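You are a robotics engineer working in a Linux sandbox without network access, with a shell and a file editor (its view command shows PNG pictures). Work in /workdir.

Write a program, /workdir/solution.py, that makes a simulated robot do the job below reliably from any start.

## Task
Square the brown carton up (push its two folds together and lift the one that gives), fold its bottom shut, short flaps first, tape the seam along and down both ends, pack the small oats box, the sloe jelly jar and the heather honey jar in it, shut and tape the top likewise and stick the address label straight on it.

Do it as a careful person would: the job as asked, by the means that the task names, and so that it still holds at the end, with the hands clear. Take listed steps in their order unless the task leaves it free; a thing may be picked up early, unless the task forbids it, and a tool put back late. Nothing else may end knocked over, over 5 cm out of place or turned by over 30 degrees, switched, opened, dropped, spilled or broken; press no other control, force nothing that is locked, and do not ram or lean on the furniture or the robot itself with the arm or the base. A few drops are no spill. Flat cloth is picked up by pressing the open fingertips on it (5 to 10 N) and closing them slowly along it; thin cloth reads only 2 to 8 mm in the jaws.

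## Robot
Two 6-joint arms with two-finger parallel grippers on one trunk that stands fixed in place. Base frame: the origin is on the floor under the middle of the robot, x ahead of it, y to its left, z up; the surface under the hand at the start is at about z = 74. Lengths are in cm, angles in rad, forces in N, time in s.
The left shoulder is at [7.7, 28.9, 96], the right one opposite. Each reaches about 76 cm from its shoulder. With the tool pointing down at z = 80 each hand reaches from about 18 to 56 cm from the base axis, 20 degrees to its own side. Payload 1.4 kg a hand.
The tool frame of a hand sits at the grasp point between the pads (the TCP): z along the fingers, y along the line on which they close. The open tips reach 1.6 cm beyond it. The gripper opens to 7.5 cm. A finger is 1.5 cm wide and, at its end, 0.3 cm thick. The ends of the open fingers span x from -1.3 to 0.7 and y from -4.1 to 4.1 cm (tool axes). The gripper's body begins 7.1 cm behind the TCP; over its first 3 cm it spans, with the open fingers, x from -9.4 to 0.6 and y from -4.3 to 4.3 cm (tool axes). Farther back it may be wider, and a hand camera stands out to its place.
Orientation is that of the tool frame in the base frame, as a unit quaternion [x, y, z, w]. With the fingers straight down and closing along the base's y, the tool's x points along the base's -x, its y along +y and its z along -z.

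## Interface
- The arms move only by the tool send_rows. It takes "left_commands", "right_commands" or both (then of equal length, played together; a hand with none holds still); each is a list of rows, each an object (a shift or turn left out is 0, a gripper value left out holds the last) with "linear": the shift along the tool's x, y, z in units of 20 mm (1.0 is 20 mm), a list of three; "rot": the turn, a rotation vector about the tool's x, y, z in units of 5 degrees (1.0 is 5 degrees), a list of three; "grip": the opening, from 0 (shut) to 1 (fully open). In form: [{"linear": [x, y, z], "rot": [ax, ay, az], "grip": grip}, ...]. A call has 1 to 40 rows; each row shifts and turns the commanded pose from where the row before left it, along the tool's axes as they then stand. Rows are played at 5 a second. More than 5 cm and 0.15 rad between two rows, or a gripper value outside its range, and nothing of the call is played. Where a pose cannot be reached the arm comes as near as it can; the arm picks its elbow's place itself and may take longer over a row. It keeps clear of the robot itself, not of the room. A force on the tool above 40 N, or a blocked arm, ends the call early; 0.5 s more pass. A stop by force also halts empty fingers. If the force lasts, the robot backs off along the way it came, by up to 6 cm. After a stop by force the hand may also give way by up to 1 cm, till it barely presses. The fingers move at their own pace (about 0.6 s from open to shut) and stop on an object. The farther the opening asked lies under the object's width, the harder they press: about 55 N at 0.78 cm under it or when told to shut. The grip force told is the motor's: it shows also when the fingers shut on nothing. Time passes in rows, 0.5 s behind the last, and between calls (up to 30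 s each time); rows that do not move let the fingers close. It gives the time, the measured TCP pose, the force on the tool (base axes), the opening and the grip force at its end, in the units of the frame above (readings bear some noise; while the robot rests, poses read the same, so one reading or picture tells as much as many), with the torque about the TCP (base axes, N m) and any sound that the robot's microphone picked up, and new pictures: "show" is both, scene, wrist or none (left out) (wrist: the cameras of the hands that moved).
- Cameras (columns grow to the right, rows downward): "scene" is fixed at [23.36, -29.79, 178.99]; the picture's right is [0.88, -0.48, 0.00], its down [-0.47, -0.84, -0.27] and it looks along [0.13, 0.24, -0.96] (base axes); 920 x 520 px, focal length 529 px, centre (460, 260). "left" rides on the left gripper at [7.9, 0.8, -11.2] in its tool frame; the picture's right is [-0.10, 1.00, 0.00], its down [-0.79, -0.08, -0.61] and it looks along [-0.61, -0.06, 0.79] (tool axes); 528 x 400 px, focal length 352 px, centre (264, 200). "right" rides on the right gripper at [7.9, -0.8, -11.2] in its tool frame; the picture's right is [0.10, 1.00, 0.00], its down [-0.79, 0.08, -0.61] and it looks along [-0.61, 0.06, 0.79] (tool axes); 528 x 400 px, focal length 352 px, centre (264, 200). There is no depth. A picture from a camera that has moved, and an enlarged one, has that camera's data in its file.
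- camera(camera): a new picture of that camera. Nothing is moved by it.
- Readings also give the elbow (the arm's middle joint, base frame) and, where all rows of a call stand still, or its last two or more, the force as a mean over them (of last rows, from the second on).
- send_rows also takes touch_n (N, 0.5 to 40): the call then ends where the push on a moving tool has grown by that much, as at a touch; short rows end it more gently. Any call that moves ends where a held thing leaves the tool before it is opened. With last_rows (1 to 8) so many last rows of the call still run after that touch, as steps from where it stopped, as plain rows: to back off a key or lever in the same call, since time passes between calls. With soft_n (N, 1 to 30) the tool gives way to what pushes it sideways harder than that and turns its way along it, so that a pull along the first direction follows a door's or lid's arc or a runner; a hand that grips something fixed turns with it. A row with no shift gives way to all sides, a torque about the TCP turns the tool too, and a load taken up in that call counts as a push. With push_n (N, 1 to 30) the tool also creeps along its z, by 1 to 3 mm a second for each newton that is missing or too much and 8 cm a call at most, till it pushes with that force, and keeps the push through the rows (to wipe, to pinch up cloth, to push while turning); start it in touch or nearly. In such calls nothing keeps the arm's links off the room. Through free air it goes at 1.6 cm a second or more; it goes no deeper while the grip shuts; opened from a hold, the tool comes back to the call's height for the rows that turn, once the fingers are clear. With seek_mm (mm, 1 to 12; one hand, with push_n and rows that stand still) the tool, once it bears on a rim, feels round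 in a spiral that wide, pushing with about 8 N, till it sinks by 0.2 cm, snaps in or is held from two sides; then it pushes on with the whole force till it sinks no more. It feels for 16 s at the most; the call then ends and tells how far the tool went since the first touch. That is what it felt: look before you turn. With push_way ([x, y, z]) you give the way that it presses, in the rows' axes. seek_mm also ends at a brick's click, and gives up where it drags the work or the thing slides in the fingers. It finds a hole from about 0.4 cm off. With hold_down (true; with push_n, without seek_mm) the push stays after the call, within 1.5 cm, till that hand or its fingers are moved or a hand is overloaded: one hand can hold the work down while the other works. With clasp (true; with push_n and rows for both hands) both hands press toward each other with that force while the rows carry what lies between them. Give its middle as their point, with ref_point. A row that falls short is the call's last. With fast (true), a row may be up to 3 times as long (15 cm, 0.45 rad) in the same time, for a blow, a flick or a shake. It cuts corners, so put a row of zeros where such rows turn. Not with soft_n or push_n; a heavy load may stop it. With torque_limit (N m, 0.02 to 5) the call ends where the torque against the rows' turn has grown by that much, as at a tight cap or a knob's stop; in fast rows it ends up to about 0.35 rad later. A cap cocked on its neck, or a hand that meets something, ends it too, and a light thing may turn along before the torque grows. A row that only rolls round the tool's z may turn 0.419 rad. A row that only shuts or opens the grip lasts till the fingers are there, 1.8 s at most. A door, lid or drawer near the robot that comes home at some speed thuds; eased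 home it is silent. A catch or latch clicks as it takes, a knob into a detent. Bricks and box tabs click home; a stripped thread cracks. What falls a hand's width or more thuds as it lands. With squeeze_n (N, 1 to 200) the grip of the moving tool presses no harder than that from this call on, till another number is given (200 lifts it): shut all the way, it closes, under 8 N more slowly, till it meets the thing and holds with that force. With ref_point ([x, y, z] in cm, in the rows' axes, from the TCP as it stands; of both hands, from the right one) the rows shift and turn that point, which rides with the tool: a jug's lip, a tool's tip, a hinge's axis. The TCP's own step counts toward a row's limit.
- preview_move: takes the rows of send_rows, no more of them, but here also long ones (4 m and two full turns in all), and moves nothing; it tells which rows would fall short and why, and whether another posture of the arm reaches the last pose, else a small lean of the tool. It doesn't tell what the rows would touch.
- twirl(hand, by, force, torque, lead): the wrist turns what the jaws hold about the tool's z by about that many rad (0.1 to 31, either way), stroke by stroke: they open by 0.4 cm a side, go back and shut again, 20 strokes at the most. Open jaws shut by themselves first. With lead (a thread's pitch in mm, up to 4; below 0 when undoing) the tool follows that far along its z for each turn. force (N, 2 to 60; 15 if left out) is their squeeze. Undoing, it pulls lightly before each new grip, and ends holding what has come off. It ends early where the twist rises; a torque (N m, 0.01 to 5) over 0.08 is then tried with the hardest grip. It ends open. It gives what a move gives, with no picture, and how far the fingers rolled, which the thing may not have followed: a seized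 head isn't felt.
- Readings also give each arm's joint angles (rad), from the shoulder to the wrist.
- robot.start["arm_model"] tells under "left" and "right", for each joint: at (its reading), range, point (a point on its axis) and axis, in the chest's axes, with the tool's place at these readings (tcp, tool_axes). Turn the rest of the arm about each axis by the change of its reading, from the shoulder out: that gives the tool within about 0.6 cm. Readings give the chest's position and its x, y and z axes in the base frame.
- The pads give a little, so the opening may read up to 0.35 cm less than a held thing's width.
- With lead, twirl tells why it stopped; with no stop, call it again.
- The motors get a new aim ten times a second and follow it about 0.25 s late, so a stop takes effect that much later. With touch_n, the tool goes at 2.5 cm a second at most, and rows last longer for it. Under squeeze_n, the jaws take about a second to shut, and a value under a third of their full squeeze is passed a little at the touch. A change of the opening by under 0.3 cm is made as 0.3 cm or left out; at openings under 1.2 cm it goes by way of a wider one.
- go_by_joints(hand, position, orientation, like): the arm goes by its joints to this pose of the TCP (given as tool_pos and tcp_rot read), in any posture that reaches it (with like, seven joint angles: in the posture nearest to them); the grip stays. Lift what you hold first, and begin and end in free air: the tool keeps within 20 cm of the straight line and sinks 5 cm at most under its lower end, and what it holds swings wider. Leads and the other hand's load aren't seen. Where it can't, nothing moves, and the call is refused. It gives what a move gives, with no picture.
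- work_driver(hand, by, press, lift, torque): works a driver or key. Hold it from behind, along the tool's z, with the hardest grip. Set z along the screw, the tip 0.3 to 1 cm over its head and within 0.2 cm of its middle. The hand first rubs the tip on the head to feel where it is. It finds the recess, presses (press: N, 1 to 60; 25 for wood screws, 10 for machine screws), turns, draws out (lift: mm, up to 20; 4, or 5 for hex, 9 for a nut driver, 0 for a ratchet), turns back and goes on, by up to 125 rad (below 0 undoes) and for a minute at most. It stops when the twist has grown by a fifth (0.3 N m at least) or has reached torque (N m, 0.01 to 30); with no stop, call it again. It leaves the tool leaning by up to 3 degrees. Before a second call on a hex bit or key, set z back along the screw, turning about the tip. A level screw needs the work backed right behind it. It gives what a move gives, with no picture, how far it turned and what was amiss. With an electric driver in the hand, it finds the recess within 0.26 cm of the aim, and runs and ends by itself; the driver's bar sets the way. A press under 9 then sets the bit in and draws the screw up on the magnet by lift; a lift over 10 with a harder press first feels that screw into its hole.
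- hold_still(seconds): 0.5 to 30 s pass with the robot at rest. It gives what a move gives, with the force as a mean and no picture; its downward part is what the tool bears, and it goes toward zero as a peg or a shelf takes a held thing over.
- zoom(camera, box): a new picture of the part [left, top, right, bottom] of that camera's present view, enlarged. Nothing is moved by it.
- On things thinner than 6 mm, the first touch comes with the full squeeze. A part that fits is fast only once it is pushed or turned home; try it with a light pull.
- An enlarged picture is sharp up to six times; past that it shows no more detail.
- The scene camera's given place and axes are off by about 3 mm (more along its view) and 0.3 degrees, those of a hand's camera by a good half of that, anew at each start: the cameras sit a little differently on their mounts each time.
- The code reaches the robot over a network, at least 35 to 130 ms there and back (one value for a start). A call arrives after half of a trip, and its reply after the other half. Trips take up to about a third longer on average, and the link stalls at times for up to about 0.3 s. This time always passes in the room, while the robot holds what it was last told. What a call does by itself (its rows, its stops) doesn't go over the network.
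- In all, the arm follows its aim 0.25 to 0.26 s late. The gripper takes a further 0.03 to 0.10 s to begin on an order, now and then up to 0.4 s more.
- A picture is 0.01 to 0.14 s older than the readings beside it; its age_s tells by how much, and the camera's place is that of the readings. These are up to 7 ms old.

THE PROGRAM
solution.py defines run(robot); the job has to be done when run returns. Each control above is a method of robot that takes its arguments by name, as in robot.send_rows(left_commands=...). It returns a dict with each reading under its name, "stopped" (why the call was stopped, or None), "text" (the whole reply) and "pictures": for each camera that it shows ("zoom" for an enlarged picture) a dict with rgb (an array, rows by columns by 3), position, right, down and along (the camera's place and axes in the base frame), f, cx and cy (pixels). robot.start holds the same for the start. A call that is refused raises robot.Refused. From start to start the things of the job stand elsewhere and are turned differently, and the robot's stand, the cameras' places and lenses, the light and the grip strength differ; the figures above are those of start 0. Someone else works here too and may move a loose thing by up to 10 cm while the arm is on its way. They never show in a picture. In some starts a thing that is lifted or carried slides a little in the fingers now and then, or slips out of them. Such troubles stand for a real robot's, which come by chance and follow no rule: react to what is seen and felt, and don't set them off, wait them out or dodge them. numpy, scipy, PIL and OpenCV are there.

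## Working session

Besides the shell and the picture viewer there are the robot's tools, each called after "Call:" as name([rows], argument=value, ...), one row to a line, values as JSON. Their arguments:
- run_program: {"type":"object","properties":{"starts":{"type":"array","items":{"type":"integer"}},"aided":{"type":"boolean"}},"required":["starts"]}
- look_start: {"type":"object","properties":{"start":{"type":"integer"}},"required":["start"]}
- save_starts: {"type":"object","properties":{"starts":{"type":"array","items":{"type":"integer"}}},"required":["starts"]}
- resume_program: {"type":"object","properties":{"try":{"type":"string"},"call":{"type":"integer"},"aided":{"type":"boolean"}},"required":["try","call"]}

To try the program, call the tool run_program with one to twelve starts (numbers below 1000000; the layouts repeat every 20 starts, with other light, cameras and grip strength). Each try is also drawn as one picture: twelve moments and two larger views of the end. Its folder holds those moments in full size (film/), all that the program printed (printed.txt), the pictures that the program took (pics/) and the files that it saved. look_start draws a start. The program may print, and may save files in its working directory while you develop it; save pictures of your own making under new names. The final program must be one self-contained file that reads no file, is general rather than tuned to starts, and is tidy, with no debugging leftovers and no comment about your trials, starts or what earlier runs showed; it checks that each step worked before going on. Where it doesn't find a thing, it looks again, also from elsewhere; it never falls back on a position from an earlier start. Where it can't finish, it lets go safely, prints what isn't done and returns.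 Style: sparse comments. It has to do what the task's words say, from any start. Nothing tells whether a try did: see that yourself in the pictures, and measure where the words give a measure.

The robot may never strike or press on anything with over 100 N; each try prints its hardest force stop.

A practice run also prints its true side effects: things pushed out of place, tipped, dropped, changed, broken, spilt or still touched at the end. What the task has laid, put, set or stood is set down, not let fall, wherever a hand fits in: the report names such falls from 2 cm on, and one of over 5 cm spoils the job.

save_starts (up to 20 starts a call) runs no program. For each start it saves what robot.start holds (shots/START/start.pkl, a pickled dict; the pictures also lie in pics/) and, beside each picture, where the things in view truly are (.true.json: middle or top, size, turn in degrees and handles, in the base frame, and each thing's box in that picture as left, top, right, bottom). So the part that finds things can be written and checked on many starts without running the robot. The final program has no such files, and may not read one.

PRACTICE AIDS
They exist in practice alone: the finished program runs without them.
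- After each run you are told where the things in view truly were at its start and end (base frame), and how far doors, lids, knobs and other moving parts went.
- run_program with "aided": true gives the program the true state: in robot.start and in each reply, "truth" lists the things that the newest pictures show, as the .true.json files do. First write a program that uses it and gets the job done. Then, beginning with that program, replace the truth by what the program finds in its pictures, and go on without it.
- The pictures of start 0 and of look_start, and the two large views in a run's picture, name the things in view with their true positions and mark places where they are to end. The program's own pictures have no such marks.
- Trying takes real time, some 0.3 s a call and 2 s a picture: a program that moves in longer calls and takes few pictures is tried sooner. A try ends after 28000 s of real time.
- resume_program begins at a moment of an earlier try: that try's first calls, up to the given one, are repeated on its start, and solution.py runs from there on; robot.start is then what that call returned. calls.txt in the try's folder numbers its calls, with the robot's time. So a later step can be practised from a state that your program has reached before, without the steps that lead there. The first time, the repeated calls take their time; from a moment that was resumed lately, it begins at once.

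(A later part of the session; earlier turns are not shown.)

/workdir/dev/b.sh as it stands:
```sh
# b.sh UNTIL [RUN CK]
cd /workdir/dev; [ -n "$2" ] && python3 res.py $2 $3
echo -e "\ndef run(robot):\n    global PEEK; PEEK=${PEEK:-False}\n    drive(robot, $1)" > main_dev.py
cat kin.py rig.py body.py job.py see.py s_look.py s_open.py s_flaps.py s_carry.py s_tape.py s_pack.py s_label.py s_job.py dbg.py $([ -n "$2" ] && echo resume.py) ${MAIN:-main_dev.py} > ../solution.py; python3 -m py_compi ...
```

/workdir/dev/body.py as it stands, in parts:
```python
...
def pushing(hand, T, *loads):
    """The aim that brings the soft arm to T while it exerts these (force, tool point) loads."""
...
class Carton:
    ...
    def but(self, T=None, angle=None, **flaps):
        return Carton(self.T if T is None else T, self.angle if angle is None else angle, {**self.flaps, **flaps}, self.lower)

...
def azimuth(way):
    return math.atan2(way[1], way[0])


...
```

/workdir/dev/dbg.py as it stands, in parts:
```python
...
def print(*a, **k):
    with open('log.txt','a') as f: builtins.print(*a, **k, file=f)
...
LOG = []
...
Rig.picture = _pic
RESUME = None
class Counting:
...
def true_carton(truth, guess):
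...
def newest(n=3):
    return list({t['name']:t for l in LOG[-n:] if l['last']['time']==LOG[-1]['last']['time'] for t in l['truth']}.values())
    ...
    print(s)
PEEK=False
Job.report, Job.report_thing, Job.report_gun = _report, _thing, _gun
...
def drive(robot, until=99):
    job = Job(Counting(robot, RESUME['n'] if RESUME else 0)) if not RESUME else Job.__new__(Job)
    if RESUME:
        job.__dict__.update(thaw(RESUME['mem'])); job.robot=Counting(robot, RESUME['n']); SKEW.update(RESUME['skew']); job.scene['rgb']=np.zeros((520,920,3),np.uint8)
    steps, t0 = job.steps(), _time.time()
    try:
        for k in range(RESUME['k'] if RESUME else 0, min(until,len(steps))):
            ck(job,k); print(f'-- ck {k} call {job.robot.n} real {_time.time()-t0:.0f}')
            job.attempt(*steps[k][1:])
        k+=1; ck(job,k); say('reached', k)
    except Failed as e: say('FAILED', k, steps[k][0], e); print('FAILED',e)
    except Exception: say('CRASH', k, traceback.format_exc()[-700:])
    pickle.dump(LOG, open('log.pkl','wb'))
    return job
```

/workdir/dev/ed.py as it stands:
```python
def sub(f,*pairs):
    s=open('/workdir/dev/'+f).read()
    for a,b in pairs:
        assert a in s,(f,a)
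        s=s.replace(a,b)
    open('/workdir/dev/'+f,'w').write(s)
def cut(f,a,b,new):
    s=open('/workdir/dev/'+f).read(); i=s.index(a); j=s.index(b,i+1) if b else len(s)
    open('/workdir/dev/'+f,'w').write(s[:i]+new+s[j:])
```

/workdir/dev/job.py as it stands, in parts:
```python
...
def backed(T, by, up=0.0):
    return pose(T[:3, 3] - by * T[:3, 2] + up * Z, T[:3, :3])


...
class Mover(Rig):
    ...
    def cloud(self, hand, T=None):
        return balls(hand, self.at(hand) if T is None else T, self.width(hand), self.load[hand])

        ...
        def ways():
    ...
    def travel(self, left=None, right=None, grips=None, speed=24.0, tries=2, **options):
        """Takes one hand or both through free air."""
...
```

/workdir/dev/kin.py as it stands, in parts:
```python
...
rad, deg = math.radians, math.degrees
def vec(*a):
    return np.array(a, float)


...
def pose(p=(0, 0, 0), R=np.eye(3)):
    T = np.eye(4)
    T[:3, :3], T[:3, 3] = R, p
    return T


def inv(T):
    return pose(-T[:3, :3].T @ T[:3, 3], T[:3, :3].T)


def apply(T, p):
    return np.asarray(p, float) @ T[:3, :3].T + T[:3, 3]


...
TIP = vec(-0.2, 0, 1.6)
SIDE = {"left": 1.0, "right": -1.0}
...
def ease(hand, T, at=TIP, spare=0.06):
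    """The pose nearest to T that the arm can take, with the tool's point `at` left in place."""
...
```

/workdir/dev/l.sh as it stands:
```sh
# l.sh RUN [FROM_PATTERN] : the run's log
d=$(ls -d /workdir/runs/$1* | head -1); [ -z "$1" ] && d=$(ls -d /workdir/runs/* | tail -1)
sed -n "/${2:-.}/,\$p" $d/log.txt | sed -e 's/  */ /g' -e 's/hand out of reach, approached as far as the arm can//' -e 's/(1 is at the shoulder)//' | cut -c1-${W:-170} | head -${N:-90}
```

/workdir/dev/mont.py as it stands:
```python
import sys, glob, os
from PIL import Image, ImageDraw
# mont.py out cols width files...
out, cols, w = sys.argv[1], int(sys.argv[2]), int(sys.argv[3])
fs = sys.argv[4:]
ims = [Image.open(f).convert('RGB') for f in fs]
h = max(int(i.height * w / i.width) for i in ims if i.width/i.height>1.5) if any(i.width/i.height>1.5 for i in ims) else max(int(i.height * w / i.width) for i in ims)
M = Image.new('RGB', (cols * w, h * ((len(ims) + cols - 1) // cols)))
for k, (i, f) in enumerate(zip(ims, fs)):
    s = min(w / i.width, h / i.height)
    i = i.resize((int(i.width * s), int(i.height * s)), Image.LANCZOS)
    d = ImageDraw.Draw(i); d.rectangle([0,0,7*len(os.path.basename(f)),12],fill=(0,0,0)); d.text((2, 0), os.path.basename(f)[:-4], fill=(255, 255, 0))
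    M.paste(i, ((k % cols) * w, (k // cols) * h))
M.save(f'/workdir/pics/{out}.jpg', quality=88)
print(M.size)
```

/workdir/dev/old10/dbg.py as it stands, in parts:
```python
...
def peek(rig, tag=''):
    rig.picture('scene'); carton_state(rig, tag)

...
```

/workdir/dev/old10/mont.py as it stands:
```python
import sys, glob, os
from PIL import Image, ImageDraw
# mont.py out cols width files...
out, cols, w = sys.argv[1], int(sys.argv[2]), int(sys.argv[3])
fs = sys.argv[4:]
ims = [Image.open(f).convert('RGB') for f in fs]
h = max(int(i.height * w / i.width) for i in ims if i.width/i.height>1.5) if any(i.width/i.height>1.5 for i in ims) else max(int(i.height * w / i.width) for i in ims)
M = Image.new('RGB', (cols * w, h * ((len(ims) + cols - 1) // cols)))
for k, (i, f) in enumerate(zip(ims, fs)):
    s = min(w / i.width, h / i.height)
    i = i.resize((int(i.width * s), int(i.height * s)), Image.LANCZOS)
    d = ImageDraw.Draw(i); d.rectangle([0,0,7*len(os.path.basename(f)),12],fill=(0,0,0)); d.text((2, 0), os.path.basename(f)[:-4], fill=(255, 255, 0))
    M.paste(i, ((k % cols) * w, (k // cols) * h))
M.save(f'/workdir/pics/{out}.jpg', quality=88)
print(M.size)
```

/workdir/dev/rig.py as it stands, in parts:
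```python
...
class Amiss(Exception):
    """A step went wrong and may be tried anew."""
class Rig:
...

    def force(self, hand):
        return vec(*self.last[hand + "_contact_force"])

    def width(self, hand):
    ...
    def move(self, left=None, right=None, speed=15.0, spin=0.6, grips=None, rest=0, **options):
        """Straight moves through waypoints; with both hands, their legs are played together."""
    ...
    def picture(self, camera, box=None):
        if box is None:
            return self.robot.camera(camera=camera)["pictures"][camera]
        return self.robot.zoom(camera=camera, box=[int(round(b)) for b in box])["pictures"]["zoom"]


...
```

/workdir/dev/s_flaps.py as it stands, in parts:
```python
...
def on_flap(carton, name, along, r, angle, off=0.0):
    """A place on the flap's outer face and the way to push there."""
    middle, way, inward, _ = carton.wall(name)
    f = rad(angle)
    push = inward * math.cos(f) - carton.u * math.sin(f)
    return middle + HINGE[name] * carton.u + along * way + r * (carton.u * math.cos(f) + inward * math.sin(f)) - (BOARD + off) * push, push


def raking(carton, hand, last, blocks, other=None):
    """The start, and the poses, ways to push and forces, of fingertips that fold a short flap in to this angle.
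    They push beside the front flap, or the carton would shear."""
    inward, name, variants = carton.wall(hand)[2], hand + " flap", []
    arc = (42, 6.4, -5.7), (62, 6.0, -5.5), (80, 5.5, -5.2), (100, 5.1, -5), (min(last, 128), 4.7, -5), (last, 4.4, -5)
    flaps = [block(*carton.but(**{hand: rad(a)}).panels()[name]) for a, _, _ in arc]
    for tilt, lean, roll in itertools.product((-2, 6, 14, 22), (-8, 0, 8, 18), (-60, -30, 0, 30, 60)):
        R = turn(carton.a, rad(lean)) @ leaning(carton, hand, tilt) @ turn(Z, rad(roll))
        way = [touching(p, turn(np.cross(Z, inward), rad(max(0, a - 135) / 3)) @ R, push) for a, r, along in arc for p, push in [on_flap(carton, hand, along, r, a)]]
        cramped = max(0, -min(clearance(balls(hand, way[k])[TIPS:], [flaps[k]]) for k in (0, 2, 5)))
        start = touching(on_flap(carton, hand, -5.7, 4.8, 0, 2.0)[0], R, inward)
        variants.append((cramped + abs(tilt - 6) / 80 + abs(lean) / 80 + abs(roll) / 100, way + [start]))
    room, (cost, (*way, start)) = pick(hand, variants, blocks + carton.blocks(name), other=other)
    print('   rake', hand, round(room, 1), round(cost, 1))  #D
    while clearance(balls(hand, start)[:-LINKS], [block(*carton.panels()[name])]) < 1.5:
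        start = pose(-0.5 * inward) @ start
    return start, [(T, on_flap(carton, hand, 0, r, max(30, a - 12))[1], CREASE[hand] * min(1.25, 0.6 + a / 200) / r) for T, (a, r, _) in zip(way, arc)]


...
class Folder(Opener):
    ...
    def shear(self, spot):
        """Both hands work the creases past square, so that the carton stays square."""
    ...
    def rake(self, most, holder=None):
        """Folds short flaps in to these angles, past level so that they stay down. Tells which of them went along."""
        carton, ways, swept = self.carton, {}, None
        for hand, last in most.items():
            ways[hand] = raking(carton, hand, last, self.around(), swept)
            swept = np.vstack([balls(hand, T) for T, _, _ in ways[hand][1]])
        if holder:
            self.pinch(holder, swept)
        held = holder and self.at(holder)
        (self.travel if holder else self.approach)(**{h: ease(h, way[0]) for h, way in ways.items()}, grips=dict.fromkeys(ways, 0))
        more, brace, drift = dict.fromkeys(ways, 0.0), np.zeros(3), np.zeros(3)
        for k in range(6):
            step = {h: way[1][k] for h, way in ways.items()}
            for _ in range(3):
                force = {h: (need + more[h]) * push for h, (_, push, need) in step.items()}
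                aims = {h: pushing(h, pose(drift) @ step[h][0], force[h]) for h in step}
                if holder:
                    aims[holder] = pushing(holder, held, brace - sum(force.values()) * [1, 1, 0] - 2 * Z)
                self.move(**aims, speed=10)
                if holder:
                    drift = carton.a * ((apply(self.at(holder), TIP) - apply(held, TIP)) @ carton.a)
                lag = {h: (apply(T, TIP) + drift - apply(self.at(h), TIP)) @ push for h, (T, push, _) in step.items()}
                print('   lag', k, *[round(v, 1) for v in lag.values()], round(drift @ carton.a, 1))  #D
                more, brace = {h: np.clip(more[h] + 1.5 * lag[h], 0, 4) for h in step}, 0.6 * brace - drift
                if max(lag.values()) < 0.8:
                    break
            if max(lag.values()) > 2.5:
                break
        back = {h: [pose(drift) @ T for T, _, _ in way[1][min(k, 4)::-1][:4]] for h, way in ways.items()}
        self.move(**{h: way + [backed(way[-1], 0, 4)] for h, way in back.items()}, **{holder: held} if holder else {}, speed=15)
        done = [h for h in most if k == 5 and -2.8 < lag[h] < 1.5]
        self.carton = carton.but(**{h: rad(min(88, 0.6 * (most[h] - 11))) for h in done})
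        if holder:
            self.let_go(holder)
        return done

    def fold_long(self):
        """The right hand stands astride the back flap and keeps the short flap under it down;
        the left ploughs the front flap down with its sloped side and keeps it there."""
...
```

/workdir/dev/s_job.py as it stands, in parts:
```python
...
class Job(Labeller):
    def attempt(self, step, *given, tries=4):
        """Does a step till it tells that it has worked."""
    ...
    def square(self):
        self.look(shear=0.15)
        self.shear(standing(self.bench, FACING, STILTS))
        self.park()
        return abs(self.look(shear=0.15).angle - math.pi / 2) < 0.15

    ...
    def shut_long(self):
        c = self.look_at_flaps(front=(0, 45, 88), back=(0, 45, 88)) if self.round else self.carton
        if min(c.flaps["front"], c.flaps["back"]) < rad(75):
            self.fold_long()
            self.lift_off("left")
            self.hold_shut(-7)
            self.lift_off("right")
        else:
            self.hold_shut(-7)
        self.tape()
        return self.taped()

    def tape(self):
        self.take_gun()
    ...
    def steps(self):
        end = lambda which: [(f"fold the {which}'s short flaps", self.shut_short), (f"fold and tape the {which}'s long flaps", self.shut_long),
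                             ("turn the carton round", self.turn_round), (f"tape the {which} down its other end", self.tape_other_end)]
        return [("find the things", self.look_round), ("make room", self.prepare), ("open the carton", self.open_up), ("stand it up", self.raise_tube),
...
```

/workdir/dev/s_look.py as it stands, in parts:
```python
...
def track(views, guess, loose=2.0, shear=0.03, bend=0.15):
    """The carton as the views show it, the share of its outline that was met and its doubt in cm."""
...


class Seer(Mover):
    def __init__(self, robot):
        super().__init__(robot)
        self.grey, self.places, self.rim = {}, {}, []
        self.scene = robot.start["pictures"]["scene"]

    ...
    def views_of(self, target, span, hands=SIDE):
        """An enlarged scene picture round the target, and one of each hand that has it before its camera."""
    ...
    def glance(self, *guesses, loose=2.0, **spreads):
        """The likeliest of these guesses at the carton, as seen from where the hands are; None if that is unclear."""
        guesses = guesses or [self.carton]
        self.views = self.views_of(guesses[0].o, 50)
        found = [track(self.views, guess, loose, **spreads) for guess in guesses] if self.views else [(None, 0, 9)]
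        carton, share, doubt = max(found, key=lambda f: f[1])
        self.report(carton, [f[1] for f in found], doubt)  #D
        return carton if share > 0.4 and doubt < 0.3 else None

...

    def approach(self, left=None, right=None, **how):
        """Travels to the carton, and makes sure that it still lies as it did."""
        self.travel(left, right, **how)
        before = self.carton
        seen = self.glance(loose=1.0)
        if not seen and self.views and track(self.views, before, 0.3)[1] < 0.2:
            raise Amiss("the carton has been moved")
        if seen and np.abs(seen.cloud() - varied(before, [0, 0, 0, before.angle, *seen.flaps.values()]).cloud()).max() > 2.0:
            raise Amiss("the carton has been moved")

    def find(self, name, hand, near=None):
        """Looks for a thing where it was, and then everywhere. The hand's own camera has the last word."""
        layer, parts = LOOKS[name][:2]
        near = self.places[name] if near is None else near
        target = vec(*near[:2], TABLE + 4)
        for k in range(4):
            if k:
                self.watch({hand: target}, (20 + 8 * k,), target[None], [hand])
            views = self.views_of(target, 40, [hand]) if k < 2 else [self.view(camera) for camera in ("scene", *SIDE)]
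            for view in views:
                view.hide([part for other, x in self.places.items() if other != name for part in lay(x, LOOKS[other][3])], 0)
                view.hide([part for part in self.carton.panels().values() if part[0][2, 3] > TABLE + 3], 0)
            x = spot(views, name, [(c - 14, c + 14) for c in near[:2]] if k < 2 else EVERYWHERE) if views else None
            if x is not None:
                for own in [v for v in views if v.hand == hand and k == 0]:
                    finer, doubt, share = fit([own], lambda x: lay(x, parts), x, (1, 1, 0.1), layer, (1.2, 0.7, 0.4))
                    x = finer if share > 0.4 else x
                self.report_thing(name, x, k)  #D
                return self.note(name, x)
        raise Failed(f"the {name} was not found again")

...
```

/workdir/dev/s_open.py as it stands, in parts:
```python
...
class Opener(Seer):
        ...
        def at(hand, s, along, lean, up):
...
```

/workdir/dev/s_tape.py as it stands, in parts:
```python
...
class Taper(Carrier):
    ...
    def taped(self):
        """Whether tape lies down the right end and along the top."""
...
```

Call:
resume_program(try="092_start27", call=127, aided=true)

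```text
start 27: the program ran to its end; ended at 385 s after 132 calls; force stops 1, the hardest at 40 N; side effects: none; picture: runs/094_start27/film.png
truly, at the start (base frame, cm): brown carton middle [38.3, -16.7, 74.2], turned -110.0 degrees; small oats box middle [46.3, 27.3, 75.8], turned 80.0 degrees; brown carton inside top [34.1, -15.2, 81.8], turned -110.0 degrees; sloe jelly jar middle [28.2, 15.1, 77.1], turned -118.0 degrees; heather honey jar middle [23.0, 27.1, 77.1], turned 69.0 degrees; address label middle [45.1, 9.6, 81.5], turned -124.0 degrees; brown carton left bottom flap middle [31.5, -10.5, 74.8], turned to 0.0 degrees (shut 90.0, open 0.0); brown carton front bottom flap middle [29.9, -13.7, 74.2], turned to 0.0 degrees (shut 90.0, open 0.0); brown carton left wall middle [39.5, -13.4, 74.8], turned to 2.0 degrees (shut 90.0, open 0.0); brown carton back bottom flap middle [24.8, -27.8, 75.1], turned to 0.0 degrees (shut 90.0, open 0.0); brown carton left top flap middle [47.5, -16.3, 74.8], turned to 0.0 degrees (shut 90.0, open 0.0); brown carton back wall middle [33.2, -30.8, 75.1], turned to 178.0 degrees (shut 90.0, open 0.0); brown carton front top flap middle [46.6, -19.7, 74.2], turned to 0.0 degrees (shut 90.0, open 0.0); label feeder middle [47.3, 8.1, 77.7], turned -124.0 degrees; brown carton back top flap middle [41.6, -33.8, 75.1], turned to 0.0 degrees (shut 90.0, open 0.0)
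truly, at the end (base frame, cm): brown carton middle [29.8, -7.6, 86.6], turned -58.0 degrees; small oats box middle [46.3, 27.3, 75.8], turned 80.0 degrees; brown carton inside top [36.3, -3.5, 91.1], turned -58.0 degrees; sloe jelly jar middle [28.2, 15.1, 77.1], turned -118.0 degrees; address label middle [45.1, 9.6, 81.5], turned -124.0 degrees; brown carton left bottom flap middle [30.6, 5.7, 95.1], turned to 0.0 degrees (shut 90.0, open 0.0); brown carton front bottom flap middle [29.6, -7.7, 95.5], turned to -3.3 degrees (shut 90.0, open 0.0); brown carton right bottom flap middle [41.9, -12.3, 95.0], turned to 16.2 degrees (shut 90.0, open 0.0); brown carton left wall middle [30.6, 5.7, 86.6], turned to 87.1 degrees (shut 90.0, open 0.0); brown carton right wall middle [42.5, -13.2, 86.6], turned to 87.1 degrees (shut 90.0, open 0.0); brown carton back bottom flap middle [43.8, 0.4, 95.5], turned to -11.4 degrees (shut 90.0, open 0.0); brown carton right top flap middle [42.4, -13.3, 78.2], turned to 0.0 degrees (shut 90.0, open 0.0); brown carton front top flap middle [29.9, -7.5, 77.8], turned to 1.2 degrees (shut 90.0, open 0.0); brown carton left top flap middle [30.6, 5.7, 78.2], turned to 0.4 degrees (shut 90.0, open 0.0); brown carton back wall middle [43.2, 0.0, 86.6], turned to 92.9 degrees (shut 90.0, open 0.0); red tape gun middle [43.5, -52.5, 76.9], turned 24.0 degrees
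truly, parts that move: brown carton left bottom flap turns from 90 (shut) to 0 (open) degrees: 0 at the start, 0 to 0 on the way, 0 at the end; brown carton front bottom flap turns from 90 (shut) to 0 (open) degrees: 0 at the start, -19 to 2.9 on the way, -3.3 at the end; brown carton left wall turns from 90 (shut) to 0 (open) degrees: 2 at the start, 2 to 135 on the way, 87.1 at the end; brown carton back bottom flap turns from 90 (shut) to 0 (open) degrees: 0 at the start, -28.4 to 12.5 on the way, -11.4 at the end; brown carton left top flap turns from 90 (shut) to 0 (open) degrees: 0 at the start, 0 to 1.5 on the way, 0.4 at the end; brown carton back wall turns from 90 (shut) to 0 (open) degrees: 178 at the start, 45 to 178 on the way, 92.9 at the end; brown carton front top flap turns from 90 (shut) to 0 (open) degrees: 0 at the start, -2.9 to 4.5 on the way, 1.2 at the end; brown carton back top flap turns from 90 (shut) to 0 (open) degrees: 0 at the start, 0 to 3.4 on the way, 1.6 at the end
FAILED 5 fold the bottom's short flaps it did not work
```

```bash
cd /workdir/dev; N=100 ./l.sh 094
```

```text
-- ck 4 call 127 real 0
== square () t209
 look#3 slr [0.66] d0.08 o[ 38.5 -11.9 86.6] yaw-78 th67 err[-0.1 -0.3] 0 th-0 flaps 1 0 0 -1 / 1 2 1 0
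 shear [1.1 1.8 2.1]
 look#6 slr [0.73] d0.25 o[ 38.5 -11.9 86.6] yaw-78 th67 err[-0.2 -0.2] 0 th0 flaps 1 0 0 -1 / 3 3 2 0
 look#9 slr [0.67] d0.08 o[ 38.3 -13. 86.6] yaw-76 th89 err[-0.3 -0.2] 0 th-1 flaps 0 0 0 0 / 1 2 2 1
-- ck 5 call 144 real 35
== shut_short () t228
 look#12 slr [0.68] d0.08 o[ 38.3 -13. 86.6] yaw-76 th89 err[-0.3 -0.2] 0 th-1 flaps 0 0 0 0 / 2 2 2 1
 rake right 0.5 0.0
 pinch 2.0
 look#15 slr [0.76] d0.13 o[ 38.3 -13. 86.6] yaw-76 th89 err[-0.3 -0.2] 0 th-1 flaps 0 0 0 0 / 3 2 4 1
 lag 0 3.4 -0.3
 lag 0 3.3 -0.3
 lag 0 3.3 -0.3
== shut_short () t248
 look#18 slr [0.44 0.43 0.46 0.47 0.45 0.45 0.41 0.45 0.45] d0.09 o[ 37.9 -11.1 86.6] yaw-80 th78 err[ 0.6 -1.8] 4 th9 flaps -0 0 0 1 / 0 7 -5 20
 pinch 1.1
 look#21 slr [0.64] d0.09 o[ 37.9 -11.1 86.6] yaw-79 th78 err[ 0.6 -1.8] 4 th9 flaps -0 0 0 1 / 3 9 1 16
 look#24 slr [0.33] d0.20 o[ 38.2 -10.6 86.6] yaw-74 th76 err[ 0.5 -1.6] 4 th10 flaps -6 -4 0 1 / -1 3 -10 21
 look#27 slr [0.34] d0.20 o[ 38.2 -10.6 86.6] yaw-74 th76 err[ 0.4 -1.5] 4 th10 flaps -6 -4 0 1 / -1 3 -10 20
 wide search 0.35680658 0.31080579932226576
 look#33 slr [0.36] d0.21 o[ 38.2 -10.6 86.6] yaw-74 th76 err[ 0.5 -1.7] 4 th10 flaps -6 -4 0 1 / -2 4 -9 22
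 rake right 0.6 0.0
 pinch 2.0
 look#36 slr [0.38] d0.37 o[ 38.2 -10.6 86.6] yaw-74 th76 err[ 2.5 -3.2] 0 th11 flaps -6 -4 0 1 / -2 12 -4 23
 ! pinch width 0.0
 lag 0 -2.4 1.7
 lag 1 0.2 1.5
 lag 2 2.6 1.4
 lag 2 -0.7 1.3
 lag 3 0.3 0.2
 ! stop 289.7 stopped in row 2 (right hand): the force on the tool passed its limit at 40 N (the readings are from after the []
 AMISS stopped in row 2 (right hand): the force on the tool passed its limit at 40 N (the readings are from
== shut_short () t296
 look#39 slr [0.34 0.38 0.4 0.35 0.39 0.4 0.38 0.43 0.43] d0.17 o[39. -7.3 86.6] yaw-74 th74 err[ 0.6 -1.9] 6 th12 flaps -4 -4 0 6 / 0 5 24 60
 pinch 1.5
 look#42 slr [0.57] d0.20 o[39. -7.3 86.6] yaw-74 th74 err[-0. -1.8] 2 th12 flaps -4 -4 0 6 / 4 -2 24 60
 ! tight way 1.1 ('right', 'other:0.4')
 ! stop 328.7 out of reach ['right : row 9 (row 9: the arm would meet the other arm; short by 1.3 cm and 0.0 rad)']
 ! stop 329.5 stopped in row 2 (left hand): the arm was blocked (arm near the other arm); the commanded pose is now the meas []
 AMISS stopped in row 2 (left hand): the arm was blocked (arm near the other arm); the commanded pose is no
== shut_short () t337
 look#45 slr [0.38 0.37 0.38 0.4 0.4 0.4 0.38 0.37 0.38] d0.19 o[38.9 -6.5 86.6] yaw-60 th71 err[ 0.9 -1.5] 1 th16 flaps -4 -4 0 6 / -2 3 60 24
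 pinch 2.0
 look#48 slr [0.39] d0.19 o[38.8 -6.5 86.6] yaw-60 th71 err[ 0.7 -1.9] 3 th15 flaps -4 -4 0 6 / 2 1 60 24
 look#51 slr [0.42] d0.18 o[39. -6.6 86.6] yaw-58 th71 err[ 0.9 -1.5] 0 th16 flaps -6 -11 0 6 / -1 -5 60 27
 rake right 0.6 0.1
 pinch 2.0
 look#54 slr [0.46] d0.21 o[39. -6.6 86.6] yaw-58 th71 err[ 0.5 -2. ] 1 th15 flaps -6 -11 0 6 / 3 -9 60 24
 lag 0 -0.7 0.5
 lag 1 0.6 0.2
 lag 2 1.2 0.2
 lag 2 1.1 0.2
 lag 2 1.0 0.2
 lag 3 0.8 0.1
 lag 4 1.5 -0.2
 lag 4 1.5 -0.2
 lag 4 1.5 -0.2
 lag 5 -3.7 -2.4
FAILED it did not work
```

```bash
cd /workdir/dev; cat > p1.py <<'E'
from ed import *
sub('s_look.py',('''        found = [track(self.views, guess, loose, **spreads)''','''        spreads = {"shear": self.slack, **spreads}
        found = [track(self.views, guess, loose, **spreads)'''),('self.grey, self.places, self.rim = {}, {}, []','self.grey, self.places, self.rim, self.slack = {}, {}, [], 0.03'))
sub('s_job.py',('''        self.shear(standing''','''        self.slack = 0.15
        self.shear(standing'''),('''        self.tape()
        return self.taped()

    def tape(''','''        self.slack = 0.03
        self.tape()
        return self.taped()

    def tape('''))
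sub('s_flaps.py',('''                more, brace = {h''','''                if PEEK and _ == 0: self.peek()  #D
                more, brace = {h'''),('''        more, brace, drift = dict''','''        if PEEK: self.peek()  #D
        more, brace, drift = dict'''))
sub('dbg.py',('PEEK=False','''def _peek(self):
    self.views_of(self.carton.o+8*Z,40,[]); self.picture('left'); self.picture('right'); t=true_carton(newest(),self.carton); B=inv(t.T)
    print(f"   peek#{len(LOG)} o{t.o.round(1)} yaw{deg(azimuth(t.a)):.0f} u{t.u[:2].round(2)} th{deg(t.angle):.0f}",' '.join(f'{deg(v):.0f}' for v in t.flaps.values()),*[f"{h[0]}{apply(B@self.at(h),TIP).round(1)}" for h in SIDE])
Job.peek=_peek
PEEK=False'''),("job.scene['rgb']=","job.__dict__.setdefault('slack',0.15); job.scene['rgb']="))
sub('dbg.py',("            job.attempt(*steps[k][1:])","            job.attempt(*steps[k][1:], **TRIES)"),('RESUME = None','RESUME = None; TRIES = {}'))
sub('b.sh',('global PEEK; PEEK=${PEEK:-False}','global PEEK; PEEK=${PEEK:-False}; TRIES.update(${TRIES:+tries=$TRIES})'))
E
python3 p1.py; TRIES=1 PEEK=True ./b.sh 6 94 5
```

```text
094_start27 call 144
built
```

Call:
resume_program(try="094_start27", call=144, aided=true)

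```text
start 27: the program ran to its end; ended at 249 s after 23 calls; force stops 0; side effects: none; picture: runs/095_start27/film.png
truly, at the start (base frame, cm): brown carton middle [38.3, -16.7, 74.2], turned -110.0 degrees; small oats box middle [46.3, 27.3, 75.8], turned 80.0 degrees; brown carton inside top [34.1, -15.2, 81.8], turned -110.0 degrees; sloe jelly jar middle [28.2, 15.1, 77.1], turned -118.0 degrees; heather honey jar middle [23.0, 27.1, 77.1], turned 69.0 degrees; address label middle [45.1, 9.6, 81.5], turned -124.0 degrees; brown carton left bottom flap middle [31.5, -10.5, 74.8], turned to 0.0 degrees (shut 90.0, open 0.0); brown carton front bottom flap middle [29.9, -13.7, 74.2], turned to 0.0 degrees (shut 90.0, open 0.0); brown carton left wall middle [39.5, -13.4, 74.8], turned to 2.0 degrees (shut 90.0, open 0.0); brown carton back bottom flap middle [24.8, -27.8, 75.1], turned to 0.0 degrees (shut 90.0, open 0.0); brown carton left top flap middle [47.5, -16.3, 74.8], turned to 0.0 degrees (shut 90.0, open 0.0); brown carton back wall middle [33.2, -30.8, 75.1], turned to 178.0 degrees (shut 90.0, open 0.0); brown carton front top flap middle [46.6, -19.7, 74.2], turned to 0.0 degrees (shut 90.0, open 0.0); label feeder middle [47.3, 8.1, 77.7], turned -124.0 degrees; brown carton back top flap middle [41.6, -33.8, 75.1], turned to 0.0 degrees (shut 90.0, open 0.0)
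truly, at the end (base frame, cm): brown carton middle [30.2, -10.9, 86.6], turned -80.0 degrees; small oats box middle [46.3, 27.3, 75.8], turned 80.0 degrees; brown carton inside top [37.8, -9.6, 91.1], turned -80.0 degrees; sloe jelly jar middle [28.2, 15.1, 77.1], turned -118.0 degrees; heather honey jar middle [28.9, 25.0, 77.1], turned 20.0 degrees; address label middle [45.1, 9.6, 81.5], turned -124.0 degrees; brown carton front bottom flap middle [30.2, -10.9, 95.5], turned to -0.2 degrees (shut 90.0, open 0.0); brown carton left bottom flap middle [36.1, -0.3, 95.1], turned to 0.0 degrees (shut 90.0, open 0.0); brown carton right bottom flap middle [39.7, -22.3, 95.1], turned to 1.4 degrees (shut 90.0, open 0.0); brown carton left wall middle [36.1, -0.3, 86.6], turned to 76.6 degrees (shut 90.0, open 0.0); brown carton right wall middle [39.8, -22.3, 86.6], turned to 76.6 degrees (shut 90.0, open 0.0); brown carton back bottom flap middle [45.6, -11.8, 95.5], turned to 0.4 degrees (shut 90.0, open 0.0); brown carton front top flap middle [30.3, -10.9, 77.8], turned to 0.2 degrees (shut 90.0, open 0.0); brown carton left top flap middle [36.1, -0.3, 78.2], turned to 0.4 degrees (shut 90.0, open 0.0); brown carton right top flap middle [39.7, -22.3, 78.2], turned to -0.0 degrees (shut 90.0, open 0.0); brown carton back wall middle [45.6, -11.8, 86.6], turned to 103.4 degrees (shut 90.0, open 0.0)
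truly, parts that move: brown carton left bottom flap turns from 90 (shut) to 0 (open) degrees: 0 at the start, 0 to 0 on the way, 0 at the end; brown carton front bottom flap turns from 90 (shut) to 0 (open) degrees: 0 at the start, -1 to 0.7 on the way, -0.2 at the end; brown carton left wall turns from 90 (shut) to 0 (open) degrees: 2 at the start, 2 to 135 on the way, 76.6 at the end; brown carton back bottom flap turns from 90 (shut) to 0 (open) degrees: 0 at the start, 0 to 0.4 on the way, 0.4 at the end; brown carton left top flap turns from 90 (shut) to 0 (open) degrees: 0 at the start, 0 to 0.4 on the way, 0.4 at the end; brown carton back wall turns from 90 (shut) to 0 (open) degrees: 178 at the start, 45 to 178 on the way, 103.4 at the end; brown carton front top flap turns from 90 (shut) to 0 (open) degrees: 0 at the start, 0 to 1.5 on the way, 0.2 at the end; brown carton back top flap turns from 90 (shut) to 0 (open) degrees: 0 at the start, 0 to 1.5 on the way, 1.5 at the end
FAILED 5 fold the bottom's short flaps it did not work
```

```bash
cd /workdir/dev; N=100 ./l.sh 095; ls ../runs/095*/pics/*.png | xargs -n1 basename | tr '\n' ' '
```

```text
-- ck 5 call 144 real 0
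== shut_short () t228
 look#3 slr [0.67] d0.08 o[ 38.3 -13. 86.6] yaw-76 th89 err[-0.3 -0.2] 0 th-1 flaps 0 0 0 0 / 1 2 2 1
 rake right 0.6 0.0
 pinch 2.0
 look#6 slr [0.78] d0.13 o[ 38.3 -13. 86.6] yaw-76 th89 err[-0.3 -0.2] 0 th-1 flaps 0 0 0 0 / 3 1 4 1
 peek#9 o[ 38.6 -13.1 86.6] yaw-75 u[0. 0.] th87 0 0 0 0 l[-4.8 -8. 9.3] r[13.2 -7.1 10.4]
 lag 0 3.4 -0.3
 peek#12 o[ 38.7 -12.9 86.6] yaw-74 u[-0. -0.] th86 -0 0 0 6 l[-4.9 -8. 9.3] r[10.5 -6.9 10.1]
 lag 0 3.3 -0.3
 lag 0 3.2 -0.2
FAILED it did not work
172_right.png 173_zoom.png 174_left.png 175_right.png 177_zoom.png 178_left.png 179_right.png 184_zoom.png 185_left.png 186_right.png 188_zoom.png 189_left.png 190_right.png 
```

```bash
cd /workdir/runs/095*/pics; python3 /workdir/dev/mont.py z 3 450 177_zoom.png 178_left.png 179_right.png 184_zoom.png 185_left.png 186_right.png
```

```text
(1350, 508)
```

View /workdir/pics/z.jpg

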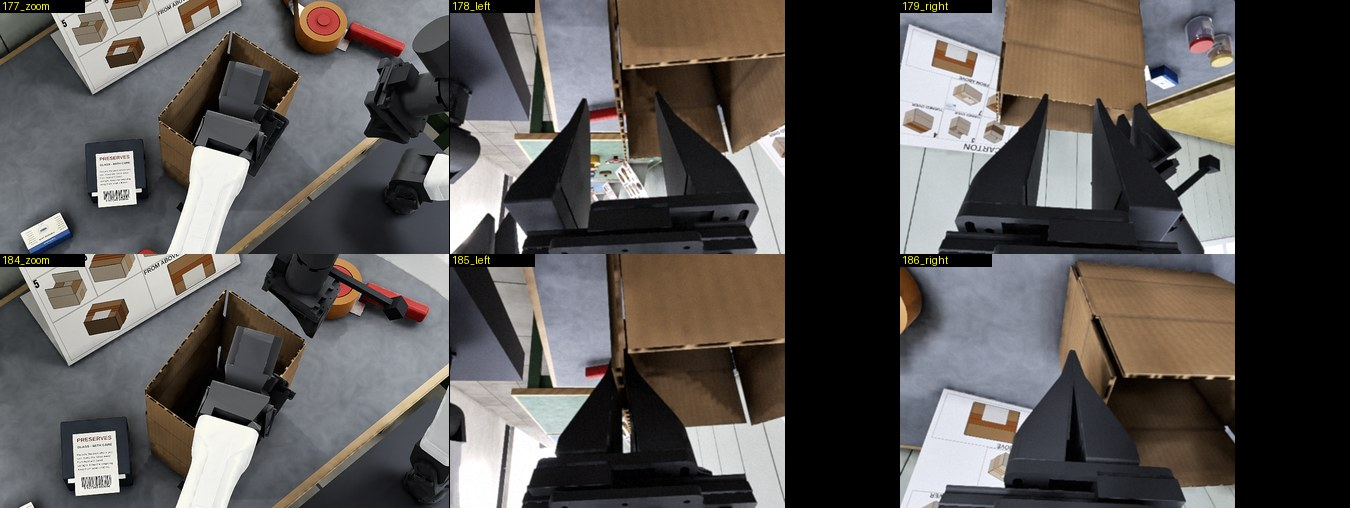

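```bash
cd /workdir/dev; cat > p1.py <<'E'
from ed import *
sub('s_flaps.py',('arc = (42, 6.4, -5.7), (62, 6.0, -5.5), (80, 5.5, -5.2), (100, 5.1, -5), (min(last, 128), 4.7, -5), (last, 4.4, -5)','arc = (42, 6.2), (62, 5.9), (80, 5.5), (100, 5.1), (min(last, 128), 4.7), (last, 4.4)'),
('for a, _, _ in arc]','for a, _ in arc]'),('for a, r, along in arc for p, push in [on_flap(carton, hand, along, r, a)]]','for a, r in arc for p, push in [on_flap(carton, hand, -4.5, r, a)]]'),
('on_flap(carton, hand, -5.7, 4.8, 0, 2.0)','on_flap(carton, hand, -4.5, 4.8, 0, 2.0)'),('for T, (a, r, _) in zip(way, arc)]','for T, (a, r) in zip(way, arc)]'))
cut('s_flaps.py','        held = holder and self.at(holder)','        done = [h','''        held = holder and self.at(holder)
        self.approach(**{h: ease(h, way[0]) for h, way in ways.items()}, grips=dict.fromkeys(ways, 0))
        moved = self.carton.T @ inv(carton.T)
        aside = {h: self.miss(h, moved @ way[0]) @ carton.b for h, way in ways.items()}
        more, brace, drift = dict.fromkeys(ways, 0.0), np.zeros(3), np.zeros(3)
        goal = lambda h, k: pose(drift + aside[h] * carton.b) @ moved @ ways[h][1][k][0]
        self.move(**{h: ease(h, pose(aside[h] * carton.b) @ moved @ way[0]) for h, way in ways.items()})
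        if PEEK: self.peek()  #D
        for k in range(6):
            push = {h: way[1][k][1] for h, way in ways.items()}
            for _ in range(3):
                force = {h: (way[1][k][2] + more[h]) * push[h] for h, way in ways.items()}
                aims = {h: pushing(h, goal(h, k), force[h]) for h in ways}
                if holder:
                    aims[holder] = pushing(holder, held, brace - sum(force.values()) * [1, 1, 0] - 2 * Z)
                self.move(**aims, speed=10)
                if holder:
                    drift = -self.miss(holder, held) * [1, 1, 0]
                lag = {h: self.miss(h, goal(h, k)) @ push[h] for h in ways}
                aside = {h: np.clip(0.5 * (aside[h] + self.miss(h, goal(h, k)) @ carton.b), -1, 1) for h in ways}
                print('   lag', k, *[round(v, 1) for v in (*lag.values(), *aside.values())], drift[:2].round(1))  #D
                if PEEK and _ == 0: self.peek()  #D
                more, brace = {h: np.clip(more[h] + 1.5 * lag[h], 0, 4) for h in ways}, 0.6 * brace - drift
                if max(lag.values()) < 0.8:
                    break
            if max(lag.values()) > 2.5:
                break
        back = {h: [goal(h, i) for i in range(min(k, 4), 0, -1)] or [ways[h][0]] for h in ways}
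        self.move(**{h: way + [ease(h, backed(way[-1], 0, 4))] for h, way in back.items()}, **{holder: held} if holder else {}, speed=15)
''')
sub('s_flaps.py',('self.carton = carton.but(**{h: rad(min(88','self.carton = self.carton.but(**{h: rad(min(88'))
sub('rig.py',('''    def force(self, hand):
        return vec(*self.last[hand + "_contact_force"])
''','''    def force(self, hand):  #D
        return vec(*self.last[hand + "_contact_force"])  #D

    def miss(self, hand, goal):
        """The way from the fingertips to where they would be in this pose."""
        return apply(goal, TIP) - apply(self.at(hand), TIP)
'''))
cut('s_look.py','    def approach(','    def find(','''    def approach(self, left=None, right=None, **how):
        """Travels to the carton, and makes sure that it still lies as it did."""
        self.travel(left, right, **how)
        before = self.carton
        seen = self.glance(loose=1.0, bend=0.05)
        if not seen and self.views and track(self.views, before, 0.3)[1] < 0.2:
            raise Amiss("the carton has been moved")
        if seen:
            self.carton = before.but(seen.T, seen.angle)
            if np.abs(self.carton.cloud() - before.cloud()).max() > 2.2:
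                raise Amiss("the carton has been moved")

''')
E
python3 p1.py; TRIES=1 PEEK=True ./b.sh 6 94 5
```

```text
094_start27 call 144
built
```

Call:
resume_program(try="094_start27", call=144, aided=true)

```text
start 27: the program ran to its end; ended at 288 s after 95 calls; force stops 0; side effects: none; picture: runs/096_start27/film.png
truly, at the start (base frame, cm): brown carton middle [38.3, -16.7, 74.2], turned -110.0 degrees; small oats box middle [46.3, 27.3, 75.8], turned 80.0 degrees; brown carton inside top [34.1, -15.2, 81.8], turned -110.0 degrees; sloe jelly jar middle [28.2, 15.1, 77.1], turned -118.0 degrees; heather honey jar middle [23.0, 27.1, 77.1], turned 69.0 degrees; address label middle [45.1, 9.6, 81.5], turned -124.0 degrees; brown carton left bottom flap middle [31.5, -10.5, 74.8], turned to 0.0 degrees (shut 90.0, open 0.0); brown carton front bottom flap middle [29.9, -13.7, 74.2], turned to 0.0 degrees (shut 90.0, open 0.0); brown carton left wall middle [39.5, -13.4, 74.8], turned to 2.0 degrees (shut 90.0, open 0.0); brown carton back bottom flap middle [24.8, -27.8, 75.1], turned to 0.0 degrees (shut 90.0, open 0.0); brown carton left top flap middle [47.5, -16.3, 74.8], turned to 0.0 degrees (shut 90.0, open 0.0); brown carton back wall middle [33.2, -30.8, 75.1], turned to 178.0 degrees (shut 90.0, open 0.0); brown carton front top flap middle [46.6, -19.7, 74.2], turned to 0.0 degrees (shut 90.0, open 0.0); label feeder middle [47.3, 8.1, 77.7], turned -124.0 degrees; brown carton back top flap middle [41.6, -33.8, 75.1], turned to 0.0 degrees (shut 90.0, open 0.0)
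truly, at the end (base frame, cm): brown carton middle [30.6, -14.9, 86.6], turned -75.0 degrees; small oats box middle [46.3, 27.3, 75.8], turned 80.0 degrees; brown carton inside top [38.0, -12.8, 91.1], turned -75.0 degrees; sloe jelly jar middle [28.2, 15.1, 77.1], turned -118.0 degrees; heather honey jar middle [28.9, 25.0, 77.1], turned 20.0 degrees; address label middle [45.1, 9.6, 81.5], turned -124.0 degrees; brown carton front bottom flap middle [30.6, -14.9, 95.5], turned to -1.3 degrees (shut 90.0, open 0.0); brown carton right bottom flap middle [40.2, -20.2, 91.5], turned to 87.1 degrees (shut 90.0, open 0.0); brown carton left bottom flap middle [36.0, -6.1, 91.0], turned to 94.3 degrees (shut 90.0, open 0.0); brown carton left wall middle [35.2, -2.3, 86.6], turned to 87.4 degrees (shut 90.0, open 0.0); brown carton right wall middle [41.1, -23.9, 86.6], turned to 87.4 degrees (shut 90.0, open 0.0); brown carton back bottom flap middle [45.6, -11.4, 95.5], turned to 0.4 degrees (shut 90.0, open 0.0); brown carton front top flap middle [30.7, -14.8, 77.8], turned to 1.0 degrees (shut 90.0, open 0.0); brown carton back wall middle [45.6, -11.4, 86.6], turned to 92.6 degrees (shut 90.0, open 0.0); brown carton right top flap middle [41.1, -23.9, 78.2], turned to -0.0 degrees (shut 90.0, open 0.0); brown carton left top flap middle [35.2, -2.4, 78.2], turned to 0.4 degrees (shut 90.0, open 0.0)
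truly, parts that move: brown carton left bottom flap turns from 90 (shut) to 0 (open) degrees: 0 at the start, 0 to 169.4 on the way, 94.3 at the end; brown carton front bottom flap turns from 90 (shut) to 0 (open) degrees: 0 at the start, -2.9 to 0.3 on the way, -1.3 at the end; brown carton left wall turns from 90 (shut) to 0 (open) degrees: 2 at the start, 2 to 95.1 on the way, 87.4 at the end; brown carton back bottom flap turns from 90 (shut) to 0 (open) degrees: 0 at the start, 0 to 0.4 on the way, 0.4 at the end; brown carton left top flap turns from 90 (shut) to 0 (open) degrees: 0 at the start, 0 to 0.4 on the way, 0.4 at the end; brown carton back wall turns from 90 (shut) to 0 (open) degrees: 178 at the start, 84.9 to 178 on the way, 92.6 at the end; brown carton front top flap turns from 90 (shut) to 0 (open) degrees: 0 at the start, 0 to 2.6 on the way, 1 at the end; brown carton back top flap turns from 90 (shut) to 0 (open) degrees: 0 at the start, 0 to 1.7 on the way, 1.4 at the end
reached 6
```

```bash
cd /workdir/dev; N=100 ./l.sh 096
```

```text
-- ck 5 call 144 real 0
== shut_short () t228
 look#3 slr [0.66] d0.08 o[ 38.3 -13. 86.6] yaw-76 th89 err[-0.3 -0.2] 0 th-1 flaps 0 0 0 0 / 2 2 2 1
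 rake right 0.6 0.0
 pinch 2.0
 look#6 slr [0.78] d0.12 o[ 38.3 -13. 86.6] yaw-76 th89 err[-0.2 -0.2] 0 th-1 flaps 0 0 0 0 / 3 2 3 2
 look#9 slr [0.86] d0.12 o[ 38.6 -13.1 86.6] yaw-75 th87 err[-0.4 -0. ] 0 th-1 flaps 0 0 0 0 / 2 1 2 1
 peek#12 o[ 38.6 -13.3 86.6] yaw-75 u[-0. 0.] th86 0 0 0 0 l[-5. -7.9 9.3] r[13.1 -5.1 9.9]
 lag 0 0.7 0.6 [-0. -0.1]
 peek#15 o[ 38.4 -12. 86.6] yaw-74 u[ 0. -0.] th95 -0 0 0 30 l[-3.7 -8. 9.3] r[ 9. -4.8 9.5]
 lag 1 0.8 0.4 [ 0. -0.]
 peek#18 o[ 38.5 -12.1 86.6] yaw-74 u[ 0. -0.] th94 -1 0 0 50 l[-3.8 -8. 9.3] r[ 7.5 -4.8 8.3]
 lag 1 0.4 0.3 [-0. -0.1]
 lag 2 -0.1 0.1 [0. 0.]
 peek#21 o[ 38.5 -12.3 86.6] yaw-74 u[ 0. -0.] th93 -0 0 0 80 l[-4.1 -8. 9.2] r[ 6.2 -4.8 5.8]
 lag 3 -0.3 0.0 [0. 0.1]
 peek#24 o[ 38.5 -12.3 86.6] yaw-74 u[ 0. -0.] th92 -0 0 0 104 l[-4.2 -8. 9.2] r[ 6.3 -4.8 3.8]
 lag 4 -1.0 -0.1 [0.2 0.4]
 peek#27 o[ 38.7 -13.1 86.6] yaw-74 u[ 0. -0.] th87 -0 0 0 134 l[-5.2 -7.7 9.1] r[ 7.3 -4.4 1.4]
 lag 5 -1.1 -0.1 [0.1 0.5]
 peek#30 o[ 38.7 -13.9 86.6] yaw-75 u[-0. -0.] th81 -0 0 0 164 l[-6.1 -7.6 9.1] r[ 9.1 -4.6 0.8]
 look#33 slr [0.63] d0.08 o[ 38.6 -13.1 86.6] yaw-75 th87 err[-0.4 -0.1] 1 th-1 flaps 0 0 0 107 / 2 1 2 88
 rake left 0.3 0.1
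 pinch 2.0
 look#36 slr [0.66] d0.09 o[ 38.6 -13.1 86.6] yaw-75 th87 err[-0.4 -0.1] 1 th-0 flaps 0 0 0 107 / 2 1 2 88
 look#39 slr [0.79] d0.15 o[ 38.3 -13.1 86.7] yaw-74 th88 err[-0.2 0. ] 1 th-1 flaps -2 0 0 101 / 1 3 2 88
 peek#42 o[ 38.3 -13.1 86.7] yaw-74 u[-0.01 -0.01] th87 -2 0 0 101 l[-14. -4.3 9.1] r[ 7.1 -7.9 9.7]
 lag 0 1.0 -0.5 [-0.4 0. ]
 peek#45 o[ 38.1 -13.2 86.8] yaw-75 u[-0.02 -0. ] th87 -2 0 29 101 l[-9.5 -4.6 8.5] r[ 7. -8. 9.8]
 lag 0 0.2 -0.7 [-0.4 0. ]
 lag 1 0.0 -0.8 [-0.4 0. ]
 peek#48 o[ 38.1 -13.2 86.8] yaw-75 u[-0.02 -0. ] th87 -2 0 62 101 l[-7.5 -4.8 6.9] r[ 7. -7.9 9.8]
 lag 2 -0.4 -1.0 [-0.3 0. ]
 peek#51 o[ 38.1 -13.2 86.7] yaw-75 u[-0.01 -0. ] th87 -2 0 86 95 l[-6.9 -4.8 5.1] r[ 7.1 -8. 9.8]
 lag 3 -1.2 -1.0 [-0.3 -0.1]
 peek#54 o[ 38.1 -13.2 86.7] yaw-75 u[-0. -0.] th87 -2 0 116 89 l[-7.1 -4.9 2.8] r[ 7.2 -7.9 9.7]
 lag 4 -3.7 -0.9 [-0.2 -0.3]
 peek#57 o[ 38. -13. 86.7] yaw-75 u[-0. -0.] th89 -3 0 161 87 l[-9.3 -5.5 -0.9] r[ 7.6 -8. 9.6]
 lag 5 -2.0 -0.8 [-0.2 -0.5]
 peek#60 o[ 37.9 -12.5 86.7] yaw-75 u[-0.01 -0. ] th92 -3 0 169 87 l[-10. -5.3 -0.9] r[ 8.2 -8. 9.6]
 look#63 slr [0.63] d0.08 o[ 38.1 -13.1 86.6] yaw-75 th88 err[-0.3 -0.1] 0 th-1 flaps -1 0 94 87 / -0 2 92 88
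```

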